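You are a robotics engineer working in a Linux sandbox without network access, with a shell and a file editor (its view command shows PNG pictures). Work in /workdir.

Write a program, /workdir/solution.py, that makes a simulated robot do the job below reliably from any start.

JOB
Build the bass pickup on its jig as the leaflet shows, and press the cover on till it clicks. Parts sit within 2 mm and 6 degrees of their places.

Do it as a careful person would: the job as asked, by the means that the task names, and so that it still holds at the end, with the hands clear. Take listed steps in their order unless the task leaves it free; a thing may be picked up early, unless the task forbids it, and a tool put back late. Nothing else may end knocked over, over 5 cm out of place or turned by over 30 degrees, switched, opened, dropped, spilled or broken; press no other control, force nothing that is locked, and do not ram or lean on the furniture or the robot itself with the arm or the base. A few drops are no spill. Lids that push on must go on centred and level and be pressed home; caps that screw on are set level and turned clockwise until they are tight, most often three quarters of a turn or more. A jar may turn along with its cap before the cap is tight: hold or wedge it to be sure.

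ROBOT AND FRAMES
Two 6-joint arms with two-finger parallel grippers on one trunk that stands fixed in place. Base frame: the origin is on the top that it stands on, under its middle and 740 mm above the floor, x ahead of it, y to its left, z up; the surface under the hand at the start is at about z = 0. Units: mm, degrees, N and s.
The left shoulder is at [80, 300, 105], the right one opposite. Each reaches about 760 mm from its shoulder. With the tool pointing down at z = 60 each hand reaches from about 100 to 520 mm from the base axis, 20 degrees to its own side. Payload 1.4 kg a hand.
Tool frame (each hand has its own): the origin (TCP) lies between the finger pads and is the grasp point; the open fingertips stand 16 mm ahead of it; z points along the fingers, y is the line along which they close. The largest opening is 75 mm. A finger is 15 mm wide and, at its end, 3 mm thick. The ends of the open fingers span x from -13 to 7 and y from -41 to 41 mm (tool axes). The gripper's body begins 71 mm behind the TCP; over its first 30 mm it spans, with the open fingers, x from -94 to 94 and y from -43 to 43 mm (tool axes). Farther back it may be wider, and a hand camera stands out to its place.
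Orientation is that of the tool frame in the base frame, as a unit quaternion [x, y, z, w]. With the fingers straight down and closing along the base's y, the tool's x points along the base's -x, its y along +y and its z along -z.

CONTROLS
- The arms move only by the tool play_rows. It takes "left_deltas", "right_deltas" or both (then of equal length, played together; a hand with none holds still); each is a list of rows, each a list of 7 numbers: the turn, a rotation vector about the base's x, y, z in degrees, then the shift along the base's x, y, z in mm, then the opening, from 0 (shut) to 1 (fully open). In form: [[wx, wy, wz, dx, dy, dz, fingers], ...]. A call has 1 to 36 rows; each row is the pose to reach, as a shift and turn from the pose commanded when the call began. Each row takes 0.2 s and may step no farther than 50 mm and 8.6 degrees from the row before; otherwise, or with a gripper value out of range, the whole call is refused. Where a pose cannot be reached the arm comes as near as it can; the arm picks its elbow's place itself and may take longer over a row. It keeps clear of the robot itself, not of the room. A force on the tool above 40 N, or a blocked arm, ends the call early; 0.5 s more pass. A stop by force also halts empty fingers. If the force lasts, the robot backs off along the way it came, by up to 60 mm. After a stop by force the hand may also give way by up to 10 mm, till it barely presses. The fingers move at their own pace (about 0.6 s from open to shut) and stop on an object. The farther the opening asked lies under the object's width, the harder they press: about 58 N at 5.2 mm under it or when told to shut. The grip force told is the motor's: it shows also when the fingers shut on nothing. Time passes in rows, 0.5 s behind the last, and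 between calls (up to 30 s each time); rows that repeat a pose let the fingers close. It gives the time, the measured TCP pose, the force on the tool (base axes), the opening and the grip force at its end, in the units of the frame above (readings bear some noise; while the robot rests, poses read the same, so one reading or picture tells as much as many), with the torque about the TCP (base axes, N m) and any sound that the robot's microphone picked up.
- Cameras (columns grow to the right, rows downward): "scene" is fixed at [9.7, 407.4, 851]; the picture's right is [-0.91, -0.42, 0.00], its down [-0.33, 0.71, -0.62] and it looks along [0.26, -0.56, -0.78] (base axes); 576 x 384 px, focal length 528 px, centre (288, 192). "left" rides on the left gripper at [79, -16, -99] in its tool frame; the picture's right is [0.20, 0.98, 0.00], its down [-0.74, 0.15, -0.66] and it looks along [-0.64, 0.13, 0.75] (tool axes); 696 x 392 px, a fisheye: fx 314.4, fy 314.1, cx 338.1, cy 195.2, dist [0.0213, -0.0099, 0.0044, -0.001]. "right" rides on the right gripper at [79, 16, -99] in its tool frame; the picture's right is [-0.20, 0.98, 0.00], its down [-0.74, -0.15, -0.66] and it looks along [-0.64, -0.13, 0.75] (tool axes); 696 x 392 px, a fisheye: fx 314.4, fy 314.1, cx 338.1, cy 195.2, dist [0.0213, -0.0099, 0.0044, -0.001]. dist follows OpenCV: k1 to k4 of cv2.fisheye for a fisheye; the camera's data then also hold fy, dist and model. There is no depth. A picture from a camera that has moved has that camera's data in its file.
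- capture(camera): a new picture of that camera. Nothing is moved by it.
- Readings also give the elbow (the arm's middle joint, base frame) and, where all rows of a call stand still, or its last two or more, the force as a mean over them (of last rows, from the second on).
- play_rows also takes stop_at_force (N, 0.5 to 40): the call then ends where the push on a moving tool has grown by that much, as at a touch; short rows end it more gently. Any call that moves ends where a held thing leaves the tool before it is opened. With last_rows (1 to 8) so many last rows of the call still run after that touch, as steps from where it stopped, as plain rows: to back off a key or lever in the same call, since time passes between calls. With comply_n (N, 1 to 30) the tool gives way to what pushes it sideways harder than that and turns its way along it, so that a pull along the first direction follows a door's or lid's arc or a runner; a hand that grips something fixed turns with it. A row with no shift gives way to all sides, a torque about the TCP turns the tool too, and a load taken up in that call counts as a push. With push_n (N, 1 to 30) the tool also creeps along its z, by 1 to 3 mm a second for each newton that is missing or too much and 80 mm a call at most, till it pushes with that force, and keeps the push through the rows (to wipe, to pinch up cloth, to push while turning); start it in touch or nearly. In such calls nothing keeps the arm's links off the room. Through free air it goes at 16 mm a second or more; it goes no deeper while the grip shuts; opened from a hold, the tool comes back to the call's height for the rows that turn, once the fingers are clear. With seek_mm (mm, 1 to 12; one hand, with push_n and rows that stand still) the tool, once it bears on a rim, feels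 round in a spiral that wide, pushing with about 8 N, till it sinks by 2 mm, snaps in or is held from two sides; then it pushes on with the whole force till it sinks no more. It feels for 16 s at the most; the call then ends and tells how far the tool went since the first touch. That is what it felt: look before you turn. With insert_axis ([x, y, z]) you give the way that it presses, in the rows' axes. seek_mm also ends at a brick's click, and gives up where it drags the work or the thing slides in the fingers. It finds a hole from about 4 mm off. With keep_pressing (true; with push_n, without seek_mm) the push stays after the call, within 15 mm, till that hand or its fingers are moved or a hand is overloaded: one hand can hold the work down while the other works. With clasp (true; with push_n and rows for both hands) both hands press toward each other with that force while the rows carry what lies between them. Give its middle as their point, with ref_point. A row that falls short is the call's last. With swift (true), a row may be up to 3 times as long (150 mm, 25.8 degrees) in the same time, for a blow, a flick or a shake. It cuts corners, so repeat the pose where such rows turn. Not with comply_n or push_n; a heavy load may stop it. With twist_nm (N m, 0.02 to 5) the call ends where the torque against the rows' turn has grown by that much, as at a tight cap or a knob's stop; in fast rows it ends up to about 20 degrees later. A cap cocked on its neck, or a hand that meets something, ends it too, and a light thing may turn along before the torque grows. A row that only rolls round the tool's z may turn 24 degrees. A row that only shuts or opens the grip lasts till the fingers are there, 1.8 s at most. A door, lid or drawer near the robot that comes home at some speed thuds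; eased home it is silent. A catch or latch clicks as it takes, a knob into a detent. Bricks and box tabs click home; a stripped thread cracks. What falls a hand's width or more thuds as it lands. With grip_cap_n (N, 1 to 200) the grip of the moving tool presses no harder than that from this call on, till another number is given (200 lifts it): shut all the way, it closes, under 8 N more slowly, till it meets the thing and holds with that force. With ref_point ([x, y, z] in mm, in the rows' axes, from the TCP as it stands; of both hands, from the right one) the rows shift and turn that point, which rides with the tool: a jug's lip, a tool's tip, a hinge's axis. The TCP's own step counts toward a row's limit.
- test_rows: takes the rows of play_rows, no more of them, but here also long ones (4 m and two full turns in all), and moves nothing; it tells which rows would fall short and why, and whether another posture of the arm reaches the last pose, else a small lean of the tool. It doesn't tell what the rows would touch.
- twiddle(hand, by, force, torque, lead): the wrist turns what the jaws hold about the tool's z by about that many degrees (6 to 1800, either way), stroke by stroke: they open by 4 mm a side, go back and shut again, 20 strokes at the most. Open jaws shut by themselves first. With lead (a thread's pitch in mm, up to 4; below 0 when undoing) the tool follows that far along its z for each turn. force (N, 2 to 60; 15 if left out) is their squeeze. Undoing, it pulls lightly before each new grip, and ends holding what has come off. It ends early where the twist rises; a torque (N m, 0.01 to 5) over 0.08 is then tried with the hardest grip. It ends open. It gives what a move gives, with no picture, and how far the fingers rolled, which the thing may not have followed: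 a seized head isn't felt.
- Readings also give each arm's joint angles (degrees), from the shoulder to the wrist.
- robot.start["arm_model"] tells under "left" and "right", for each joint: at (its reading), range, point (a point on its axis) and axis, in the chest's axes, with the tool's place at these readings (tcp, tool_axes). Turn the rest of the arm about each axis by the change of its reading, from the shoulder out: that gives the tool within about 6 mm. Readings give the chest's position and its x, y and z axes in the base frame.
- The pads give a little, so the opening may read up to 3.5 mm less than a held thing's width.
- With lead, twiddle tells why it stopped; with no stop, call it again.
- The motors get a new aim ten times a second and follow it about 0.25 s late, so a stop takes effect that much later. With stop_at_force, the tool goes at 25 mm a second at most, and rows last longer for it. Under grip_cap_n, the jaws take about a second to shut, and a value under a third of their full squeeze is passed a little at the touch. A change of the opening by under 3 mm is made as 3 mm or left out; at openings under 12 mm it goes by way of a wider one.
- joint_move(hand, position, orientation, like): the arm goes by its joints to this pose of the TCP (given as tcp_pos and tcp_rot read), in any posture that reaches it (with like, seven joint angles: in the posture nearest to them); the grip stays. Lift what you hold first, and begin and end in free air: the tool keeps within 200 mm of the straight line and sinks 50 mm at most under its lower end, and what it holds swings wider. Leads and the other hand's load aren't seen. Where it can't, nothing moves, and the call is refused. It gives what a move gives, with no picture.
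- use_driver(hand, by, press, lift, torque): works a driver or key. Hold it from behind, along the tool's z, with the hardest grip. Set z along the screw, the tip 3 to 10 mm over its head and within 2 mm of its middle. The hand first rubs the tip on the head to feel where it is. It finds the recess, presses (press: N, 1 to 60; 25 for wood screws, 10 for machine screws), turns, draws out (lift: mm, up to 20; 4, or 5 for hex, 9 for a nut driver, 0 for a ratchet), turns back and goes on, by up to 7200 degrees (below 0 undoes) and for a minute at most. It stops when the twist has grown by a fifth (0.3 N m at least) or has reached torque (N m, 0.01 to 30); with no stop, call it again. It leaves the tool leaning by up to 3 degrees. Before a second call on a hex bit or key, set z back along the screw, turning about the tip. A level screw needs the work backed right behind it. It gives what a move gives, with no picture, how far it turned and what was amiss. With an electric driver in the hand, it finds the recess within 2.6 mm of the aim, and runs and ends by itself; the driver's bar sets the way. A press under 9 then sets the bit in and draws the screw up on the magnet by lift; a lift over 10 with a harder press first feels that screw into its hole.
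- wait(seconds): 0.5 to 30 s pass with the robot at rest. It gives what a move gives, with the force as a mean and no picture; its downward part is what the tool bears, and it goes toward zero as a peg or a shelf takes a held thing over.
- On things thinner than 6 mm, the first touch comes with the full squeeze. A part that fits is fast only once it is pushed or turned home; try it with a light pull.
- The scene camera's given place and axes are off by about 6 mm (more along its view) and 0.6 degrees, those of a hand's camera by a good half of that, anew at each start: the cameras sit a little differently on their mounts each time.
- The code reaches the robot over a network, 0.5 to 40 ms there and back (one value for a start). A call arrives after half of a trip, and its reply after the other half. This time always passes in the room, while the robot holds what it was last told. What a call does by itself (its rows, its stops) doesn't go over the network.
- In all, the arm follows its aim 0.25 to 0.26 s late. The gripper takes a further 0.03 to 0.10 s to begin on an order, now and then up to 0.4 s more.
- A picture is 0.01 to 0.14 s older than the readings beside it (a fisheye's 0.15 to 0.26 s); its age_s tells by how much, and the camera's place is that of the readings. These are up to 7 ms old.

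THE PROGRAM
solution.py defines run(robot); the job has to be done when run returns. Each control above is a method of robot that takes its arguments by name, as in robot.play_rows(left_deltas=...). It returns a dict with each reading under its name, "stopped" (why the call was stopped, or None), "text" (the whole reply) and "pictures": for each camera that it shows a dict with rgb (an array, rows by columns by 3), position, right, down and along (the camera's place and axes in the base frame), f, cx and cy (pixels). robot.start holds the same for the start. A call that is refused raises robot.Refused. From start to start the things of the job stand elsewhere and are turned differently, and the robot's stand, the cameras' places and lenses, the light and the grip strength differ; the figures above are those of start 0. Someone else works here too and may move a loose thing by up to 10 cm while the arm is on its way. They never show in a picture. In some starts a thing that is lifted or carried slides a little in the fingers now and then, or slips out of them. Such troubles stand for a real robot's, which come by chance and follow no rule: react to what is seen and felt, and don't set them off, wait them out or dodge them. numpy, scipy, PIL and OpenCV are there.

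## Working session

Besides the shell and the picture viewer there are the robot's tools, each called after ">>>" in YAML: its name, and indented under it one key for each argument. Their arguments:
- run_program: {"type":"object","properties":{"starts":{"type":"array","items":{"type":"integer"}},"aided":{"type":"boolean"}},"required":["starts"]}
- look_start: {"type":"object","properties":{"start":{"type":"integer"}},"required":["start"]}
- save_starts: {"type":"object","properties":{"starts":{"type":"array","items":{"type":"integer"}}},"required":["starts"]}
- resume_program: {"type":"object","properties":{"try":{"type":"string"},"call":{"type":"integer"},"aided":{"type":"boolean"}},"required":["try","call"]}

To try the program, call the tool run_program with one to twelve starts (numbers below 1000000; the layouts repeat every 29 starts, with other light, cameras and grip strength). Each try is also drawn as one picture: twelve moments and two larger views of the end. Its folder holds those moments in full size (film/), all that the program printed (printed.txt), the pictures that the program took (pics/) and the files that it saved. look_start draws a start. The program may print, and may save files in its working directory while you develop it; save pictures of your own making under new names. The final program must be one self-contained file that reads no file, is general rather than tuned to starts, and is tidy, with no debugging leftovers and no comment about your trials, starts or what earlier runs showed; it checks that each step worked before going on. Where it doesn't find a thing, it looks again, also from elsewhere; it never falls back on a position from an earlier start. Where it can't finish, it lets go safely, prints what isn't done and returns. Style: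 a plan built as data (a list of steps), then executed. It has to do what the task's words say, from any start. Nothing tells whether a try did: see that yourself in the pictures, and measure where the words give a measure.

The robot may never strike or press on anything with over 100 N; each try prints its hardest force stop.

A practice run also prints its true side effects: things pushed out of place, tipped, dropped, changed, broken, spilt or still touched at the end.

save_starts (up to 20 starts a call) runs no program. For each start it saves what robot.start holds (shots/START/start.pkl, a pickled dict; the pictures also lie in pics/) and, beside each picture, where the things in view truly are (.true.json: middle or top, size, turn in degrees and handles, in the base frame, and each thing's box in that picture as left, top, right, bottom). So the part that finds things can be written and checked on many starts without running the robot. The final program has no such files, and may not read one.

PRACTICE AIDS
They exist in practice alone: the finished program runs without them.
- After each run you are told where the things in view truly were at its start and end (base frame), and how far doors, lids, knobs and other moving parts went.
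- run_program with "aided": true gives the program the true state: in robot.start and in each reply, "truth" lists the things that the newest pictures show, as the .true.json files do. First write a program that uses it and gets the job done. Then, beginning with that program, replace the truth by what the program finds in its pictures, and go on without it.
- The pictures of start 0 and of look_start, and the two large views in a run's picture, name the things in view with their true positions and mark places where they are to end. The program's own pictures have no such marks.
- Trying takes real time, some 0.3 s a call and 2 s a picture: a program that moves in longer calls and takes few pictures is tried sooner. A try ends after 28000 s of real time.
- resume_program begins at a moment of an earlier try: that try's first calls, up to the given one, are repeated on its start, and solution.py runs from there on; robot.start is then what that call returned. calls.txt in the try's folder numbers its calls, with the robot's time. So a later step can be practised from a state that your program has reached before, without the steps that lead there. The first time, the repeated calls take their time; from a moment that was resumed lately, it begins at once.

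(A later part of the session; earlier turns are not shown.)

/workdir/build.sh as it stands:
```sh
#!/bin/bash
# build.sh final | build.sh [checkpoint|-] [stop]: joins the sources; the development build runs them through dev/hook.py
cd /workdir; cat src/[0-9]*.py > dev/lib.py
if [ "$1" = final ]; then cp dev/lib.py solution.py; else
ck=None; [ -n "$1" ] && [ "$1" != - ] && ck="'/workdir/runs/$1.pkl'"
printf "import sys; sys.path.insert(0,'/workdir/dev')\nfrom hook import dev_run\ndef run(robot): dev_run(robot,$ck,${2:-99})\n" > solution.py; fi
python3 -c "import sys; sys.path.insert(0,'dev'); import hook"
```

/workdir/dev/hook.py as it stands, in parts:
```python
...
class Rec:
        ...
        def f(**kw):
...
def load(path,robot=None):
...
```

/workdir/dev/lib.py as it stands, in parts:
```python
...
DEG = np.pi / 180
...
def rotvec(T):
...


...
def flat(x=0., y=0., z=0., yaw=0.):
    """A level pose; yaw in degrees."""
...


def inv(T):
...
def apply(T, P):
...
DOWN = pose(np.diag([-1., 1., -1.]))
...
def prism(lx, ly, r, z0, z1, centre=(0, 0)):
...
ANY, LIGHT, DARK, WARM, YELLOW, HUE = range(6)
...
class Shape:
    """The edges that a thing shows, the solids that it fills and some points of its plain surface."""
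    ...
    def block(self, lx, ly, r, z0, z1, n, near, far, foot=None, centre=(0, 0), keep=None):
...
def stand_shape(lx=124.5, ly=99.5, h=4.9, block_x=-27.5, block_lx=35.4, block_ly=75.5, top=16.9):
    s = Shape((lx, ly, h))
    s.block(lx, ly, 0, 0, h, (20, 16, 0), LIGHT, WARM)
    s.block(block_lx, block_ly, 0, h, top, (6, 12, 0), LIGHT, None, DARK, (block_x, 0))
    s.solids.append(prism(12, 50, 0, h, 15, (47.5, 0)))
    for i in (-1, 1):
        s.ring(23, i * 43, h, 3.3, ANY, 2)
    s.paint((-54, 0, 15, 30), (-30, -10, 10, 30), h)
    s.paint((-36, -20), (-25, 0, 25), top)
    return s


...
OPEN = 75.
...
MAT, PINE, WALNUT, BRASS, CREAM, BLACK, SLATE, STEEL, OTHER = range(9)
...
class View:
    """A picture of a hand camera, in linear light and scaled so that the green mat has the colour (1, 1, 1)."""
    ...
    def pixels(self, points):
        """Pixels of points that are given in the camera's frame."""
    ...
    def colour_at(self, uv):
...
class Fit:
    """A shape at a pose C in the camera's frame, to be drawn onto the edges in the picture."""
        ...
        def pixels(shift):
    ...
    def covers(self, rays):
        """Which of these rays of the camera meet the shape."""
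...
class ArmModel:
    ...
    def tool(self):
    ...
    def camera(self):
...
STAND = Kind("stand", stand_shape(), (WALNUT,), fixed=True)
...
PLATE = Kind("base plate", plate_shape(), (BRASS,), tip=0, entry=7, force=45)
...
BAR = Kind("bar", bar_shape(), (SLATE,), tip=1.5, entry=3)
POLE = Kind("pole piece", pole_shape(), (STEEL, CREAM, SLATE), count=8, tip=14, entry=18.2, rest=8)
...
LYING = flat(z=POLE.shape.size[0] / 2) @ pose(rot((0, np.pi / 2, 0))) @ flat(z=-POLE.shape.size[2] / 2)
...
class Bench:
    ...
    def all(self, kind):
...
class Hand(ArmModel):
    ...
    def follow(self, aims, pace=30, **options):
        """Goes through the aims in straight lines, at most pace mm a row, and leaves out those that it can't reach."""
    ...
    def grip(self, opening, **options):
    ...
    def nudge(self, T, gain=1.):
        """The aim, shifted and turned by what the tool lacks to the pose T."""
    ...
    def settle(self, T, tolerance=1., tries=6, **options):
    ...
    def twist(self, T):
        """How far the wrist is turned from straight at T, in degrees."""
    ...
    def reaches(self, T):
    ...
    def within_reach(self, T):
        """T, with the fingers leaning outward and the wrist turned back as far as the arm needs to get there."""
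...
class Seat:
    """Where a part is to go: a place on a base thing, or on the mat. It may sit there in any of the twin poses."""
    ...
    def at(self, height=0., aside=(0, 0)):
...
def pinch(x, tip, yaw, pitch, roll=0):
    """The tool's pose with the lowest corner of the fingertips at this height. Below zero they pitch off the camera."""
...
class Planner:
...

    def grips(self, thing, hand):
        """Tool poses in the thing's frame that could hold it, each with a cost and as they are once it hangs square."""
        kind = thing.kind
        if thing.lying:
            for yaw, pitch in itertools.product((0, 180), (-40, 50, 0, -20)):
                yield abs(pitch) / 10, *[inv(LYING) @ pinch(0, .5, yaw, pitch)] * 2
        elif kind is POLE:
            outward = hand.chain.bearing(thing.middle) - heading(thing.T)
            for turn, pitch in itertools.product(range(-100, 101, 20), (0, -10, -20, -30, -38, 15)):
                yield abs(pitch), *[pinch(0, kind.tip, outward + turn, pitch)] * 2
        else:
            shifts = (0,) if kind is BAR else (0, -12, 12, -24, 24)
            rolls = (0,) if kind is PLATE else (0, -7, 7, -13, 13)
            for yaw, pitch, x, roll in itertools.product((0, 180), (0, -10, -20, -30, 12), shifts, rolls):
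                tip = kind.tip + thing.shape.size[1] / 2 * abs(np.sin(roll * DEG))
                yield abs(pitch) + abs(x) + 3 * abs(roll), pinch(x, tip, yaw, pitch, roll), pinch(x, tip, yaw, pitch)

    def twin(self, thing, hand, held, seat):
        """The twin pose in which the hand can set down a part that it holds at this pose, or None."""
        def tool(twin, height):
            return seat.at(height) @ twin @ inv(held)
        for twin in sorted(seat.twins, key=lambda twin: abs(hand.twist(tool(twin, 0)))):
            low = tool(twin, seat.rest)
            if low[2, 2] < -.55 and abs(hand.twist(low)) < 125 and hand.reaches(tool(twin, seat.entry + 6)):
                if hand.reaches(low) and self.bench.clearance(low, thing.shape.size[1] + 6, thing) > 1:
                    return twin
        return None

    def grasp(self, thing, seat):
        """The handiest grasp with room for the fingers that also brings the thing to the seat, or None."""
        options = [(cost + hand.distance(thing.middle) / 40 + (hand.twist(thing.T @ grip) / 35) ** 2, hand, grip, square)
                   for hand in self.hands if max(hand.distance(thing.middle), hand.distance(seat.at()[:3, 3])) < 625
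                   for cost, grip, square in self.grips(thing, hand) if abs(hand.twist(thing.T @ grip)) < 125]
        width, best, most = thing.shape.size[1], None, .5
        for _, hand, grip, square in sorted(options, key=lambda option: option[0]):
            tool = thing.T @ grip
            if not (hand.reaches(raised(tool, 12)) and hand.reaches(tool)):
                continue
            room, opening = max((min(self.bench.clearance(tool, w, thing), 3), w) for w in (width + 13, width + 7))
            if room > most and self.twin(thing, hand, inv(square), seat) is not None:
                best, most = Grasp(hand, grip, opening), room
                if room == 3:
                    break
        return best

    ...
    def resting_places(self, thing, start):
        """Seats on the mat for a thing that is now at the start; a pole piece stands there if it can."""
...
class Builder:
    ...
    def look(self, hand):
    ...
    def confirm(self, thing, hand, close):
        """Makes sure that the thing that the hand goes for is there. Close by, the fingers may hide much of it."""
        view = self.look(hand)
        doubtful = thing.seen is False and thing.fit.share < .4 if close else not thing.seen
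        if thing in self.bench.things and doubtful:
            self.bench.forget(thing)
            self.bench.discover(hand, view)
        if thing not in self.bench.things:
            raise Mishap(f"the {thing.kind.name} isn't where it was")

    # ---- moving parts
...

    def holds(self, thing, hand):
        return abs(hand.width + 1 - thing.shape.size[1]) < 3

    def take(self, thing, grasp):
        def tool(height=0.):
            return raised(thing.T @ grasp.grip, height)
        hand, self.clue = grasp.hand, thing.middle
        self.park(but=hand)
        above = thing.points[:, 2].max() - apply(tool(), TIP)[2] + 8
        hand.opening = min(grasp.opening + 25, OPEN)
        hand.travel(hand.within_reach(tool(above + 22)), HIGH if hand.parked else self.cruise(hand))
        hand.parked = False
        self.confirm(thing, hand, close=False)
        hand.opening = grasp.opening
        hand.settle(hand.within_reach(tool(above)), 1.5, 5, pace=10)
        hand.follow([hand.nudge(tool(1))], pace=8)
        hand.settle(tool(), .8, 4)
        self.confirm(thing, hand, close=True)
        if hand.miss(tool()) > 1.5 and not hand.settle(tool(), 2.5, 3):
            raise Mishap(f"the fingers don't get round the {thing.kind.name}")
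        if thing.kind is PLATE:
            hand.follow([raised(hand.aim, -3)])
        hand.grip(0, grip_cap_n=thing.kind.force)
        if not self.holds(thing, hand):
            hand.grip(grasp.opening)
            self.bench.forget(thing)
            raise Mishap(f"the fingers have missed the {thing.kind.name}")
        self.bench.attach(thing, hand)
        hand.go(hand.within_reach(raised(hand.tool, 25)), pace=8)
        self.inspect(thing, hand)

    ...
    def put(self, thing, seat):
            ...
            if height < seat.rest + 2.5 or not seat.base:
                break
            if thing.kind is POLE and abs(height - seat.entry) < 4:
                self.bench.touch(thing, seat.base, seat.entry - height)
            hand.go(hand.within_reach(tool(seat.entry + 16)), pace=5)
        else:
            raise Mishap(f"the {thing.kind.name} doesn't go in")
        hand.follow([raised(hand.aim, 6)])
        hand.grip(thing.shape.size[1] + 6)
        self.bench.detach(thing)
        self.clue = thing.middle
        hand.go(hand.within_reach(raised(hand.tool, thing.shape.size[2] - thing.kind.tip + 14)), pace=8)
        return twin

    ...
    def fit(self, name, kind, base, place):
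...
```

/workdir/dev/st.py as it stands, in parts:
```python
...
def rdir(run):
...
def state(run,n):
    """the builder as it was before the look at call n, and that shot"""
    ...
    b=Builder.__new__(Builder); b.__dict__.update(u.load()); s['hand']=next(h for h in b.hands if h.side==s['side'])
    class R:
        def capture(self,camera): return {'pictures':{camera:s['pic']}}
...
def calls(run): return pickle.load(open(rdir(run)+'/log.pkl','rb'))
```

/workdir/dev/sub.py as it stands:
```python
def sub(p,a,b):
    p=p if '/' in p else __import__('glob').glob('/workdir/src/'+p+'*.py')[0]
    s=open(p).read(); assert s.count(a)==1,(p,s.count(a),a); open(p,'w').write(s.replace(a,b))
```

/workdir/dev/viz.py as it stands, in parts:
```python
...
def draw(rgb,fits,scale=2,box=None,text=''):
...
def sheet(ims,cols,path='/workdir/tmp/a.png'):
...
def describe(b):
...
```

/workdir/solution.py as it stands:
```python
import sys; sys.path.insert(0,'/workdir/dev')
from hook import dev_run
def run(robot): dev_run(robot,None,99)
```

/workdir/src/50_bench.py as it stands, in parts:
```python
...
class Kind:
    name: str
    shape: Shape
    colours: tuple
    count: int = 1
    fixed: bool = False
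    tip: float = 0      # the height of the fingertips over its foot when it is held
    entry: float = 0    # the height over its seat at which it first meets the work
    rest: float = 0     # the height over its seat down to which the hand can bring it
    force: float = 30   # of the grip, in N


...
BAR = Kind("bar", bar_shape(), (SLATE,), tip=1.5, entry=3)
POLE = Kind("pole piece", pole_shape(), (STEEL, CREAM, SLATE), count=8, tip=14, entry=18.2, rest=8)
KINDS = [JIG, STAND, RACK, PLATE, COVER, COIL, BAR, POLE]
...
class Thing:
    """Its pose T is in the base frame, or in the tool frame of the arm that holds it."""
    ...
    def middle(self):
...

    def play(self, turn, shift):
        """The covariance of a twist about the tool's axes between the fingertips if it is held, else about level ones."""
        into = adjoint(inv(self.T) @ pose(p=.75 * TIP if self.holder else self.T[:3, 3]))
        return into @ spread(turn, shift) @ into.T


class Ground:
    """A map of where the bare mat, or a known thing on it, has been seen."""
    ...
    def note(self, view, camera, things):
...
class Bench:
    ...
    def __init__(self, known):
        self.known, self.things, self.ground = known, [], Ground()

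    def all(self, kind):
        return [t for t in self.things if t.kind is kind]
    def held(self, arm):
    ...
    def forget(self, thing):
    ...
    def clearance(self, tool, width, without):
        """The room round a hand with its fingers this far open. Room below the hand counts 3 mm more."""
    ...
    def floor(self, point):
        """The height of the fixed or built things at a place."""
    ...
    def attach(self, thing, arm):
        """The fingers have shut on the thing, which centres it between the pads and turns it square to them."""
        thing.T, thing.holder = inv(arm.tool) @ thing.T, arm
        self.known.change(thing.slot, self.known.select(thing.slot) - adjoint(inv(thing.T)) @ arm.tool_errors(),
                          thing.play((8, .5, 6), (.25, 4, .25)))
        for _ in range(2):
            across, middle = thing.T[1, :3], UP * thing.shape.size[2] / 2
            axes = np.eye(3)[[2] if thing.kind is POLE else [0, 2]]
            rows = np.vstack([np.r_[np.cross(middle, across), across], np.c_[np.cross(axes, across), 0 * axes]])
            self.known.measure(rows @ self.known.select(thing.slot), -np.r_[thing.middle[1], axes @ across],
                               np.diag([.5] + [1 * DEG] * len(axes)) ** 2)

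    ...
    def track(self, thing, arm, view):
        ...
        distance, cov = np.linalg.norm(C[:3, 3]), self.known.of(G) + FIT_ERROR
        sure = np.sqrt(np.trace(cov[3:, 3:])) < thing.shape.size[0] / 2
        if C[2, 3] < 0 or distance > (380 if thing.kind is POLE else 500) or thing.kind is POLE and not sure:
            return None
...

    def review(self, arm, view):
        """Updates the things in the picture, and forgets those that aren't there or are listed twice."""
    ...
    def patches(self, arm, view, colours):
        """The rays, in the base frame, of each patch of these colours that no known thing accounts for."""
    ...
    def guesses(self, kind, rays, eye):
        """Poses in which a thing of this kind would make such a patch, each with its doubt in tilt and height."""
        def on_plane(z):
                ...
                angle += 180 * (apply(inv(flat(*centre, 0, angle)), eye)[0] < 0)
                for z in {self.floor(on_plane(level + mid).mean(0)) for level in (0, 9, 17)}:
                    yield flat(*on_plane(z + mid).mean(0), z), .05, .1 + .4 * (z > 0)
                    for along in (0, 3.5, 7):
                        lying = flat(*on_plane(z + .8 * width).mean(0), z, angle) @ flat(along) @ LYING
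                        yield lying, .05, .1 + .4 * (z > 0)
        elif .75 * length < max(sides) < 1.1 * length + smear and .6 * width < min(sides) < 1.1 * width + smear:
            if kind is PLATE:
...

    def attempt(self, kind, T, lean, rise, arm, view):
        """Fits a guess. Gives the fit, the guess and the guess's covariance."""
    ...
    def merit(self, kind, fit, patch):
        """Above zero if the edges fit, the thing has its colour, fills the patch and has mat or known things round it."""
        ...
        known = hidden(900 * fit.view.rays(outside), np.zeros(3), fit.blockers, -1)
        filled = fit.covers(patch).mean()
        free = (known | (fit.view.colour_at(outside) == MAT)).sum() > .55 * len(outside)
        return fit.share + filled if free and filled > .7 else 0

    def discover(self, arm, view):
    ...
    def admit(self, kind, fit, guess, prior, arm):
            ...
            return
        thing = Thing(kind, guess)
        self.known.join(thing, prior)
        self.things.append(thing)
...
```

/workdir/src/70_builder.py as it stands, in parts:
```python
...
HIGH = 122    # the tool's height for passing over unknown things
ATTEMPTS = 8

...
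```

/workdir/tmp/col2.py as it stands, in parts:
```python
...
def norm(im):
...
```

View /workdir/tmp/a.png

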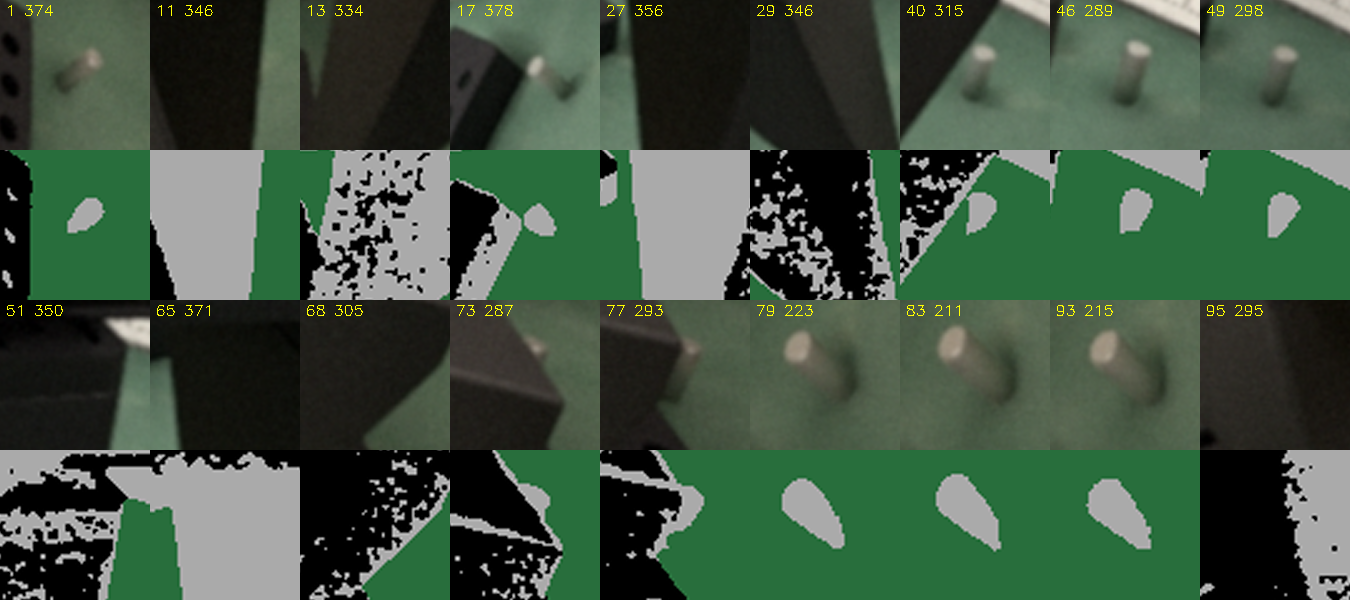

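```bash
cd /workdir; python3 - <<'E'
import sys; sys.path.insert(0,'dev')
from sub import sub
sub('50','    count: int = 1\n','    count: int = 1      # of how many such things track is kept\n')
sub('50','count=8, tip=14','count=12, tip=14')
sub('50','''        self.known, self.things, self.ground = known, [], Ground()
''','''        self.known, self.things, self.ground = known, [], Ground()
        self.mistakes = []    # things that turned out to be something else
''')
sub('50','''        filled = fit.covers(patch).mean()
''','''        filled = fit.covers(patch).mean()
        if kind is POLE and (fit.view.colour_at(uv - 2 * normals) == BRASS).mean() > .2:
            return 0
''')
sub('50','''        thing = Thing(kind, guess)
''','''        if sum(t.kind is kind and np.linalg.norm(t.middle - middle) < 15 for t in self.mistakes) > 1:
            return
        thing = Thing(kind, guess)
''')
sub('70','''        if thing not in self.bench.things:
            raise Mishap''','''        if thing not in self.bench.things:
            self.bench.mistakes += [thing] * (thing.hits < 4)
            raise Mishap''')
sub('70','''    def grips(self, thing, hand):
        """Tool poses in the thing's frame that could hold it, each with a cost and as they are once it hangs square."""
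        kind = thing.kind
''','''    def grips(self, thing, hand, seat):
        """Tool poses in the thing's frame that could hold it, each with a cost and as they are once it hangs square."""
        kind, (_, width, height) = thing.kind, thing.shape.size
''')
sub('70','''            shifts = (0,) if kind is BAR else (0, -12, 12, -24, 24)
            rolls = (0,) if kind is PLATE else (0, -7, 7, -13, 13)
''','''            shifts = (0,) if kind is BAR and seat.base else (0, -12, 12, -24, 24, -30, 30, -34, 34)
            rolls = [roll for roll in (0, -7, 7, -13, 13) if kind.tip + width * abs(roll) * DEG <= .7 * height]
''')
sub('70','tip = kind.tip + thing.shape.size[1] / 2 * abs','tip = kind.tip + width / 2 * abs')
sub('70','in self.grips(thing, hand) if','in self.grips(thing, hand, seat) if')
E
./build.sh; cd dev; python3 pd.py 14_4 17,31,35,288,417,427,451,483,526,528 | grep OK | cut -c1-200; python3 - <<'E'
from st import *
ims=[]
for n in (71,80,84):
    b,s=state('14_11',n); h=s['hand']; v=b.look(h); st=b.bench.all(STAND)[0]
    sh=Shape(); sh.block(12,50,0,4.9,15,(3,12,0),ANY,ANY,ANY,(47.5,0)); f=Fit(v,sh,st.fit.C)
    c=v.pixels(apply(f.C,(47.5,0,10))); ims.append(draw(s['pic']['rgb'],[f],3,(696-c[0]-75,392-c[1]-75,150,150)))
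sheet(ims,3)
E
```

```text
17 233 [ 375. -250.] [11. 12.] 371,-250,0 t7 s0.85 e0.9 c1.0 f0.99 OK | 386,-249,-18 t95 s0.64 e1.0 c1.0 f0.87 | 380,-249,-15 t91 s0.53 e1.0 c0.5 f0.96 | 371,-246,-15 t89 s0.22 e1.0 c0.0 f0.94
17 138 [398. -69.] [18. 11.] 394,-76,-1 t2 s0.97 e0.8 c1.0 f0.99 OK | 395,-74,-5 t89 s0.73 e0.8 c0.0 f0.88 | 396,-73,-6 t89 s0.73 e0.8 c0.0 f0.88 | 396,-72,-7 t89 s0.78 e0.8 c0.0 f0.86
17 145 [ 437. -169.] [14. 10.] 433,-173,-4 t2 s0.86 e0.8 c1.0 f0.99 OK | 438,-178,9 t93 s0.51 e0.9 c1.0 f0.95 | 435,-178,0 t89 s0.44 e0.9 c0.0 f0.23 | 434,-170,-1 t90 s0.26 e0.8 c0.0 f0.97
17 113 [479.   6.] [27. 12.] 470,-9,2 t1 s1.00 e0.9 c1.0 f0.88 OK | 473,-4,-3 t89 s0.83 e0.8 c0.0 f0.57 | 470,-9,0 t89 s0.83 e0.8 c0.0 f0.58 | 472,-5,-2 t89 s0.83 e0.8 c0.0 f0.58
17 173 [ 482. -269.] [ 9. 20.] 472,-271,5 t2 s0.95 e0.8 c1.0 f1.00 OK | 483,-270,-6 t90 s0.71 e0.8 c0.5 f1.00 OK | 481,-270,-3 t89 s0.73 e0.8 c0.5 f1.00 OK | 490,-268,-13 t89 s0.55 e0.8 c0.5 f1.00
17 121 [ 554. -259.] [ 9. 22.] 547,-260,-2 t3 s0.95 e0.8 c1.0 f0.95 OK | 542,-261,3 t89 s0.95 e0.8 c0.2 f1.00 | 544,-261,1 t89 s0.87 e0.8 c0.2 f1.00 | 543,-261,2 t89 s0.85 e0.8 c0.2 f0.98
31 235 [ 366. -247.] [12. 13.] 360,-250,10 t0 s0.92 e0.8 c1.0 f1.00 OK | 371,-249,4 t90 s0.49 e1.0 c1.0 f0.94 | 372,-251,4 t90 s0.34 e1.0 c1.0 f0.60 | 356,-249,4 t90 s0.24 e1.0 c0.0 f0.90
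31 162 [394. -58.] [22. 12.] 386,-77,11 t0 s0.97 e0.8 c1.0 f0.99 OK | 388,-71,4 t90 s0.79 e0.8 c0.0 f0.90 | 388,-71,4 t90 s0.85 e0.8 c0.0 f0.91 | 388,-71,4 t90 s0.85 e0.8 c0.0 f0.91
31 168 [ 434. -163.] [17. 12.] 422,-174,10 t0 s0.95 e0.8 c1.0 f1.00 OK | 423,-170,4 t90 s0.50 e0.9 c0.0 f0.92 | 423,-170,4 t90 s0.52 e0.9 c0.0 f0.90 | 423,-170,4 t90 s0.51 e0.9 c0.0 f0.89
31 167 [ 481. -269.] [10. 21.] 465,-271,11 t0 s0.87 e0.8 c1.0 f0.99 OK | 472,-270,4 t90 s0.77 e0.8 c0.2 f0.99 | 472,-271,4 t90 s0.78 e0.8 c0.2 f0.99 | 472,-271,4 t90 s0.78 e0.8 c0.2 f0.99
31 125 [ 559. -259.] [ 9. 25.] 538,-262,11 t0 s1.00 e0.8 c1.0 f0.98 OK | 545,-262,4 t90 s0.76 e0.8 c0.2 f0.87 | 545,-262,4 t90 s0.73 e0.8 c0.2 f0.86 | 545,-262,4 t90 s0.74 e0.8 c0.2 f0.87
288 335 [ 371. -251.] [10. 18.] 360,-251,11 t0 s0.86 e0.8 c1.0 f1.00 OK | 367,-252,4 t90 s0.67 e0.9 c0.5 f1.00 | 367,-252,4 t90 s0.67 e0.9 c0.5 f1.00 | 363,-251,4 t90 s0.35 e0.9 c0.0 f1.00
288 152 [492.  29.] [41. 14.] 468,-1,11 t0 s0.95 e0.9 c1.0 f0.86 OK | 489,24,4 t90 s0.97 e0.8 c1.0 f0.86 OK | 489,24,4 t90 s0.97 e0.8 c1.0 f0.86 OK | 489,24,4 t90 s0.97 e0.8 c1.0 f0.86 OK
288 201 [ 486. -273.] [ 8. 32.] 467,-272,11 t0 s0.97 e0.8 c1.0 f1.00 OK | 473,-273,4 t90 s0.68 e0.8 c1.0 f0.86 | 473,-273,4 t90 s0.66 e0.8 c0.8 f0.86 | 473,-273,4 t90 s0.71 e0.8 c1.0 f0.86 OK
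288 59 [ 559. -263.] [ 8. 18.] 540,-263,11 t0 s0.94 e0.9 c1.0 f1.00 OK | 547,-264,4 t90 s0.86 e0.8 c0.5 f1.00 OK | 546,-264,4 t90 s0.86 e0.8 c0.5 f1.00 OK | 546,-264,4 t90 s0.83 e0.8 c0.5 f1.00 OK
451 175 [ 243. -447.] [20. 11.] 239,-438,11 t0 s0.74 e0.8 c0.5 f0.59 | 238,-447,4 t90 s0.72 e0.8 c0.8 f0.85 OK | 246,-446,4 t90 s0.40 e1.0 c0.0 f0.98 | 246,-439,4 t90 s0.31 e1.0 c0.0 f0.83
483 243 [ 242. -445.] [20. 11.] 245,-440,11 t0 s0.62 e0.8 c0.2 f0.61 | 238,-444,4 t90 s0.67 e1.0 c1.0 f0.95 | 238,-439,4 t90 s0.73 e1.0 c1.0 f0.84 OK | 246,-443,4 t90 s0.27 e1.0 c0.0 f0.97
526 247 [ 241. -445.] [20. 10.] 244,-441,11 t0 s0.63 e0.8 c0.0 f0.62 | 237,-444,4 t90 s0.69 e1.0 c0.8 f0.94 | 237,-440,4 t90 s0.73 e1.0 c1.0 f0.81 OK | 245,-445,4 t90 s0.29 e1.0 c0.0 f0.89
528 51 [ 313. -275.] [15.  7.] 284,-292,11 t0 s0.46 e0.5 c0.2 f1.00 | 292,-288,4 t90 s0.00 e0.0 c0.5 f1.00 | 289,-290,4 t90 s0.00 e0.0 c0.5 f1.00 | 286,-292,4 t90 s0.00 e0.0 c0.5 f1.00 | 234,-329,27 tTraceback (most recent call last):
  File "<stdin>", line 4, in <module>
  File "/workdir/dev/lib.py", line 1326, in look
    self.bench.discover(hand, view)
    ~~~~~~~~~~~~~~~~~~~^^^^^^^^^^^^
  File "/workdir/dev/lib.py", line 1033, in discover
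    self.admit(kind, *tries[np.argmax(merits)], arm)
    ~~~~~~~~~~^^^^^^^^^^^^^^^^^^^^^^^^^^^^^^^^^^^^^^
  File "/workdir/dev/lib.py", line 1039, in admit
    if sum(t.kind is kind and np.linalg.norm(t.middle - middle) < 15 for t in self.mistakes) > 1:
                                                                              ^^^^^^^^^^^^^
AttributeError: 'Bench' object has no attribute 'mistakes'
```

View /workdir/tmp/a.png

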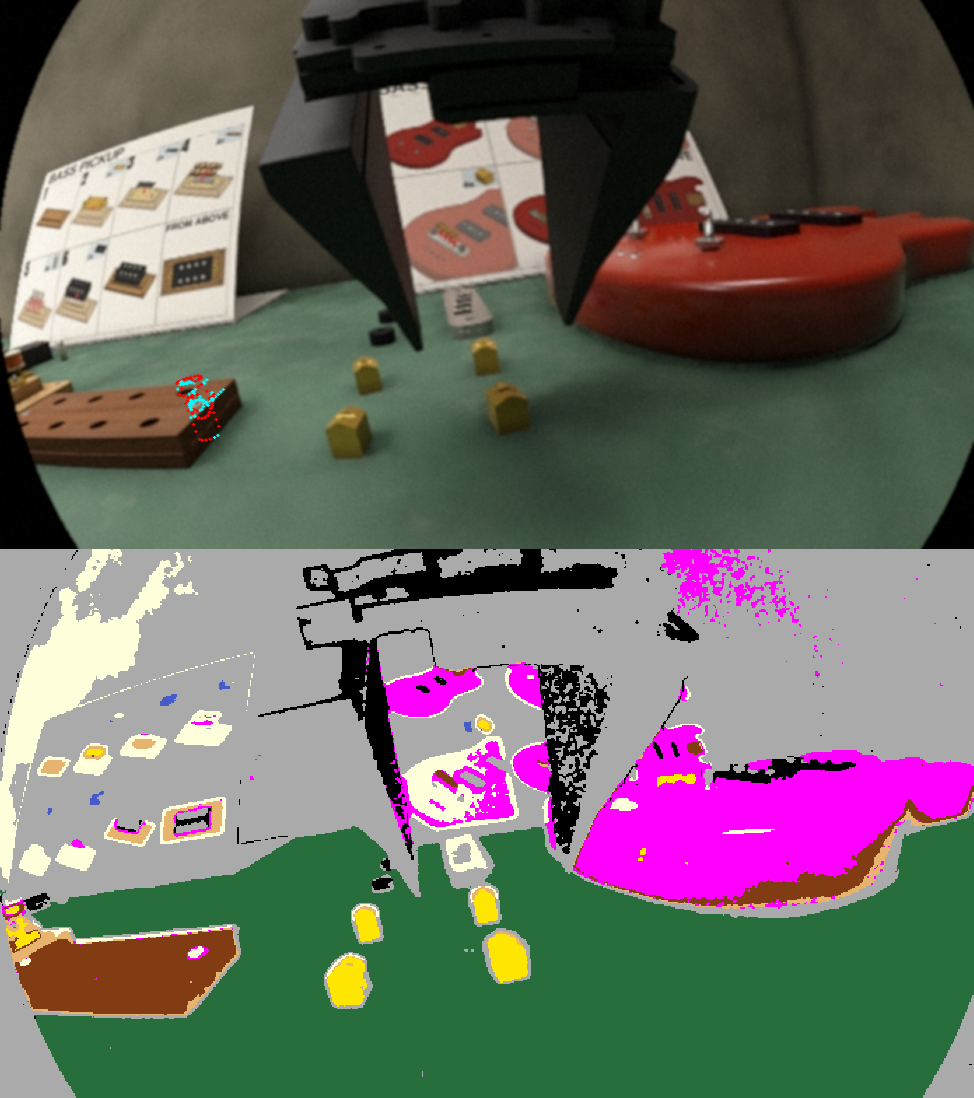

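```bash
cd /workdir/dev; python3 - <<'E'
from sub import sub
sub('/workdir/dev/st.py',"    class R:","    b.bench.__dict__.setdefault('mistakes',[])\n    class R:")
from st import *
out=[]
for run,ns in (('14_4',(17,31,288,417,427,451,483,526)),('14_1',(9,11,25,31,33,203,274)),('14_11',(9,11,13,84)),('13',(371,487,491,11,33))):
  for n in ns:
    try: b,s=state(run,n)
    except FileNotFoundError: continue
    h=s['hand']; v=View(s['pic']); h.mounts.append(inv(h.read)@v.given)
    for t in list(b.bench.things):
        if t.kind is POLE and t.loose: b.bench.forget(t)
    b.bench.review(h,v); eye=h.camera[:3,3]; o=[]
    for rays in b.bench.patches(h,v,POLE.colours):
        patch=rays@h.camera[:3,:3]; tr=[b.bench.attempt(POLE,*g,h,v)[0] for g in b.bench.guesses(POLE,rays,eye)]; m=[b.bench.merit(POLE,f,patch) for f in tr]
        if any(m):
            c=v.colour_at(v.pixels(patch)); t=Thing(POLE,h.camera@tr[np.argmax(m)].C); o.append('%d,%d%s:%.2f'%(*t.middle[:2],'L'*int(t.lying),(c==CREAM).mean()))
    print(run,n,*o)
ims=[]
for n in (71,80,84):
    b,s=state('14_11',n); h=s['hand']; v=b.look(h); st=b.bench.all(STAND)[0]
    sh=Shape(); sh.block(12,50,0,4.9,15,(3,12,0),ANY,ANY,ANY,(47.5,0)); f=Fit(v,sh,st.fit.C)
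    c=v.pixels(apply(f.C,(47.5,0,10))); ims.append(draw(s['pic']['rgb'],[f],3,(696-c[0]-70,392-c[1]-70,140,140)))
sheet(ims,3)
E
```

```text
14_4 17 371,-250:0.00 394,-76:0.00 433,-173:0.00 470,-9:0.00 472,-271:0.00 547,-260:0.00
14_4 31 360,-250:0.00 386,-77:0.00 422,-174:0.00 465,-271:0.00 538,-262:0.00
14_4 288 360,-251:0.00 489,24L:0.00 467,-272:0.00 540,-263:0.00
14_4 417
14_4 427
14_4 451 238,-447L:0.76
14_4 483 238,-439L:0.71
14_4 526 237,-440L:0.70
14_1 9
14_1 11 420,-28:0.00
14_1 25 351,-262:0.00 382,-241:0.00 460,-79:0.00
14_1 31 385,-369:0.00
14_1 33
14_1 203 338,-327:0.00 384,-368:0.00 384,-368:0.00 383,-242:0.02 422,-28:0.00
14_1 274 338,-327:0.00 351,-262:0.00 384,-369:0.00 422,-28:0.00 459,-79:0.00
14_11 9
14_11 11 318,130L:0.63 431,282:0.00 424,175:0.00 458,212:0.00
14_11 13 332,105L:0.00 432,277:0.00 427,169:0.00
14_11 84 427,168:0.00 460,206:0.00 432,276:0.00
13 371 510,-98L:0.00 480,-197:0.00
13 487 506,-98L:0.00
13 491 506,-98L:0.00
13 11 368,157:0.00 437,-46:0.00
13 33 475,-194:0.00 235,143:0.00 445,-107:0.00 407,23:0.00
```

View /workdir/tmp/a.png

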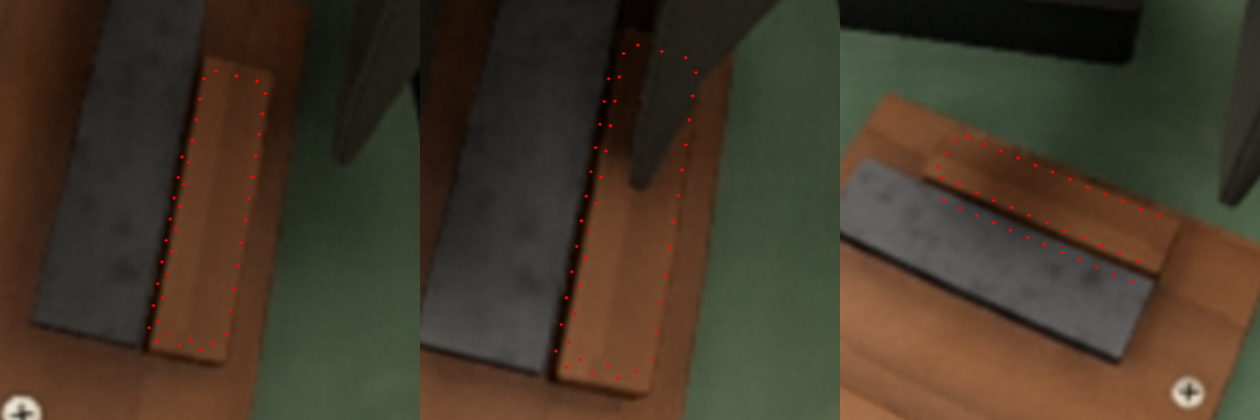

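```bash
cd /workdir; python3 - <<'E'
import sys; sys.path.insert(0,'dev')
from sub import sub
sub('20','prism(12, 50, 0, h, 15, (47.5, 0))','prism(12.5, 57, 0, h, 15, (47.5, 0))')
sub('50','(STEEL, CREAM, SLATE), count','(STEEL, SLATE), count')
sub('50','''        if kind is POLE and (fit.view.colour_at(uv - 2 * normals) == BRASS).mean() > .2:
            return 0
''','')
sub('50','''    def play(self, turn, shift):''','''    def breadth(self, held):
        """Its size between the fingers when it has this pose in the tool frame."""
        return self.shape.size[np.abs(held[1, :2]).argmax()]

    def play(self, turn, shift):''')
sub('50','axes = np.eye(3)[[2] if thing.kind is POLE else [0, 2]]','axes = np.eye(3)[[2] if thing.kind is POLE else np.abs(across) < .7]')
sub('70','''            for yaw, pitch, x, roll in itertools.product((0, 180)''','''            for yaw, pitch in itertools.product((90, -90), (0, -10, -20)) if kind is BAR and not seat.base else ():
                yield 20 + abs(pitch), *[pinch(0, kind.tip, yaw, pitch)] * 2
            for yaw, pitch, x, roll in itertools.product((0, 180)''')
sub('70','(0, -12, 12, -24, 24, -30, 30, -34, 34)','(0, -12, 12, -24, 24, -32, 32)')
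sub('70','self.bench.clearance(low, thing.shape.size[1] + 6, thing)','self.bench.clearance(low, thing.breadth(held) + 6, thing)')
sub('70','''        width, best, most = thing.shape.size[1], None, .5
''','''        best, most = None, .5
''')
sub('70','''            room, opening = max((min(self.bench.clearance(tool, w, thing), 3), w) for w in (width + 13, width + 7))
''','''            openings = np.minimum(thing.breadth(inv(square)) + (13, 7), OPEN)
            room, opening = max((min(self.bench.clearance(tool, w, thing), 3), w) for w in openings)
''')
sub('70','abs(hand.width + 1 - thing.shape.size[1]) < 3','abs(hand.width + 1 - thing.breadth(held)) < 3')
sub('70','def holds(self, thing, hand):','def holds(self, thing, hand):\n        held = thing.T if thing.holder else inv(hand.tool) @ thing.T')
sub('70','hand.grip(thing.shape.size[1] + 6)','hand.grip(min(thing.breadth(thing.T) + 6, OPEN))')
sub('70','''        hand.follow([hand.nudge(tool(1))], pace=8)
''','''        hand.settle(hand.within_reach(tool(above - 6)), 1, 3)
        hand.follow([hand.nudge(tool(1))], pace=8)
''')
E
./build.sh; cd dev; python3 pd.py 14_4 9,11,40,451,483,526 | grep OK | cut -c1-100; python3 - <<'E'
from st import *
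b,s=state('14_11',86); b.look(s['hand'])
for t in b.bench.things: t.shape=t.kind.shape
bar=b.bench.all(BAR)[0]; print(b.planner.grasp(bar,Seat(BAR,b.work['base plate'],flat(z=2.3))))
for seat in b.planner.resting_places(bar,bar.middle):
    g=b.planner.grasp(bar,seat); print(seat.at()[:3,3],g and (g.grip[:3,3],rotvec(g.grip@DOWN)/DEG,g.opening))
E
```

```text
9 78 [307. -12.] [ 7. 18.] 284,-3,19 t0 s1.00 e0.8 c1.0 f1.00 OK | 301,-4,12 t90 s0.00 e0.2 c0.5 f0.
9 141 [405. -92.] [12. 38.] 380,-80,11 t0 s0.95 e0.9 c1.0 f0.91 OK | 402,-92,4 t90 s0.85 e0.8 c1.0 f
11 156 [297. -19.] [ 9. 15.] 285,-4,19 t0 s0.97 e0.8 c1.0 f1.00 OK | 294,-17,13 t90 s0.78 e0.6 c1.0 
11 131 [397. -97.] [10. 27.] 380,-81,11 t0 s1.00 e0.8 c1.0 f0.98 OK | 385,-86,4 t90 s0.81 e0.8 c0.2 
40 175 [ 444. -184.] [11. 27.] 423,-174,11 t0 s1.00 e0.8 c1.0 f0.98 OK | 428,-177,4 t90 s0.95 e0.8 c
40 171 [301.  12.] [14.  8.] 291,0,19 t0 s1.00 e0.8 c1.0 f1.00 OK | 301,10,13 t90 s0.58 e0.7 c1.0 f1
40 219 [404. -78.] [22. 11.] 387,-77,11 t0 s0.95 e0.8 c1.0 f0.98 OK | 393,-78,4 t90 s0.70 e0.8 c0.0 
None
[292. 488.   0.] (array([32. ,  0. , 17.5]), array([0., 0., 0.]), np.float64(31.7))
[260. 520.   0.] (array([32. ,  0. , 17.5]), array([0., 0., 0.]), np.float64(31.7))
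[220. 552.   0.] (array([32. ,  0. , 17.5]), array([0., 0., 0.]), np.float64(31.7))
[180. 576.   0.] (array([32. ,  0. , 17.5]), array([0., 0., 0.]), np.float64(31.7))
```

```bash
cd /workdir/dev; sed -n '/STEP 1 /,/STEP 2/p' ../runs/014_start4/dev.txt | cut -c1-150; python3 - <<'E'
from st import *
b,s=state('14_11',86); b.look(s['hand']); h=s['hand']
for t in b.bench.things: t.shape=t.kind.shape
bar=b.bench.all(BAR)[0]; seat=b.planner.resting_places(bar,bar.middle)[0]
for c,g,sq in list(b.planner.grips(bar,h,seat))[:6]:
    T=bar.T@g; print(c,round(h.twist(T)),h.reaches(T),round(b.bench.clearance(T,75,bar),1),b.planner.twin(bar,h,inv(sq),seat) is not None)
E
```

```text
38 STEP 1 clear_jig () t56.9
38 TAKE pole piece [287.  -5.  29.] t0 right r373 grip [ 0.  0. 30.] [ 0.  0. 74.] 22.5
40   look r 0.2s ji95 st95 po92 po95 po97
46   look r 0.2s ji98 st100 po86 po95 po98
49   look r 0.2s ji98 st95 *po76 po95 po98
49   held w 8.2 [-0.8 -0.8 -0.7  0.  -0.   0.4]
49 PUT pole piece on [244. -64.]
51   look r 0.2s ji96 st98 co100 ra100 *po60 po98 po93 po98 po95
60   lower [0 0] 0.7,-0.0,9.5/2 -0.5,-0.2,7.2/2 0.3,-0.2,5.9/3 0.3,-0.3,5.8/5 0.3,-0.7,5.6/6 0.3,-0.7,5.5/8 1.2,-0.6,5.7/9 0.8,-0.6,5.5/11 F 4.7
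65   look r 0.4s ji96 st92 co100 ba72 ra100 po90 po93 po100 po90 +pole@248,-61,11
65 STEP 2 fit ('base plate',) tNone
20 165 False 2.5 True
30 166 False 1.8 True
40 166 False 1.4 True
20 -15 True 1.4 True
30 -15 True 1.4 True
40 -15 True 3.4 True
```

```bash
cd /workdir; python3 - <<'E'
import sys; sys.path.insert(0,'dev')
from sub import sub
sub('50','''                for z in {self.floor(on_plane(level + mid).mean(0)) for level in (0, 9, 17)}:
                    yield flat(*on_plane(z + mid).mean(0), z), .05, .1 + .4 * (z > 0)
                    for along in (0, 3.5, 7):
                        lying = flat(*on_plane(z + .8 * width).mean(0), z, angle) @ flat(along) @ LYING
                        yield lying, .05, .1 + .4 * (z > 0)
''','''                levels = {self.floor(on_plane(level + mid).mean(0)) for level in (0, 9, 17)}
                z, rise = np.mean(list(levels)), .1 if levels == {0} else 1 + 1.5 * len(levels)
                yield flat(*on_plane(z + mid).mean(0), z), .05, rise
                for along in (0, 3.5, 7):
                    yield flat(*on_plane(z + .8 * width).mean(0), z, angle) @ flat(along) @ LYING, .05, rise
''')
sub('50','< thing.shape.size[0] / 2\n        if C[2, 3]','< max(thing.shape.size[0] / 2, 9)\n        if C[2, 3]')
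E
./build.sh; cat > dev/replay.py <<'E'
# replay.py run upto : the looks of a run again, from the start, with the present code (no handling)
from st import *
run=sys.argv[1]; upto=int(sys.argv[2]); L=calls(run); start=pickle.load(open('/workdir/shots/%d/start.pkl'%int(rdir(run).split('start')[1]),'rb'))
class R:
    def capture(self,camera): return {'pictures':{camera:self.pic}}
r=R(); r.start=start; b=Builder(r)
for i,(n,kw,rep) in enumerate(L[:upto],1):
    if n=='capture':
        r.pic=pickle.load(gzip.open(f'{rdir(run)}/s{i:03d}.pkl'))['pic']; b.look(b.hands[kw['camera']=='right'])
    else:
        for h in b.hands: h.note(rep)
print(describe(b.bench))
E
cd dev; python3 replay.py 14_4 46; python3 replay.py 14_11 36
```

```text
jig 316,-49,9.6 y90 t0 h14; stand 300,137,2.5 y-0 t0 h12; rack 270,-239,8.0 y90 t0 h6; base  425,205,1.5 y145 t0 h7; cover 445,78,10.8 y160 t0 h9; coil 135,-90,6.0 y159 t0 h7; coil 168,-5,6.1 y143 t0 h8; bar 347,137,18.4 y90 t0 h7; pole  289,-1,20.3 y-3 t0 h9; pole  386,-77,11.1 y3 t0 h8; pole  361,-252,11.1 y-22 t0 h7; pole  469,-272,11.0 y15 t0 h4; pole  212,-280,11.0 y-41 t0 h4; pole  423,-174,11.0 y-11 t0 h5; pole  543,-262,11.0 y-9 t0 h2; pole  468,-1,11.0 y-6 t0 h1
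jig 347,198,9.6 y93 t0 h8; stand 319,382,2.4 y3 t0 h7; rack 312,5,8.0 y93 t0 h10; base  227,348,3.9 y81 t3 h3; cover 428,444,10.9 y110 t0 h8; coil 423,60,5.9 y66 t0 h10; coil 460,-61,6.0 y38 t0 h9; bar 349,391,8.5 y93 t0 h6; pole  427,169,11.1 y7 t0 h4; pole  432,276,11.1 y-34 t0 h6; pole  460,207,11.1 y25 t0 h4; pole  180,54,11.1 y10 t0 h6; pole  244,131,11.0 y-4 t0 h5; pole  226,219,11.0 y0 t0 h3; pole  263,183,11.1 y-7 t0 h4; pole  333,104,4.7 y94 t90 h4; pole  289,-145,4.7 y-101 t90 h2
```

```bash
cd /workdir; sed -i 's/^ATTEMPTS = 8/ATTEMPTS = 12/' src/70_builder.py; ./build.sh
```

```text
(no output)
```

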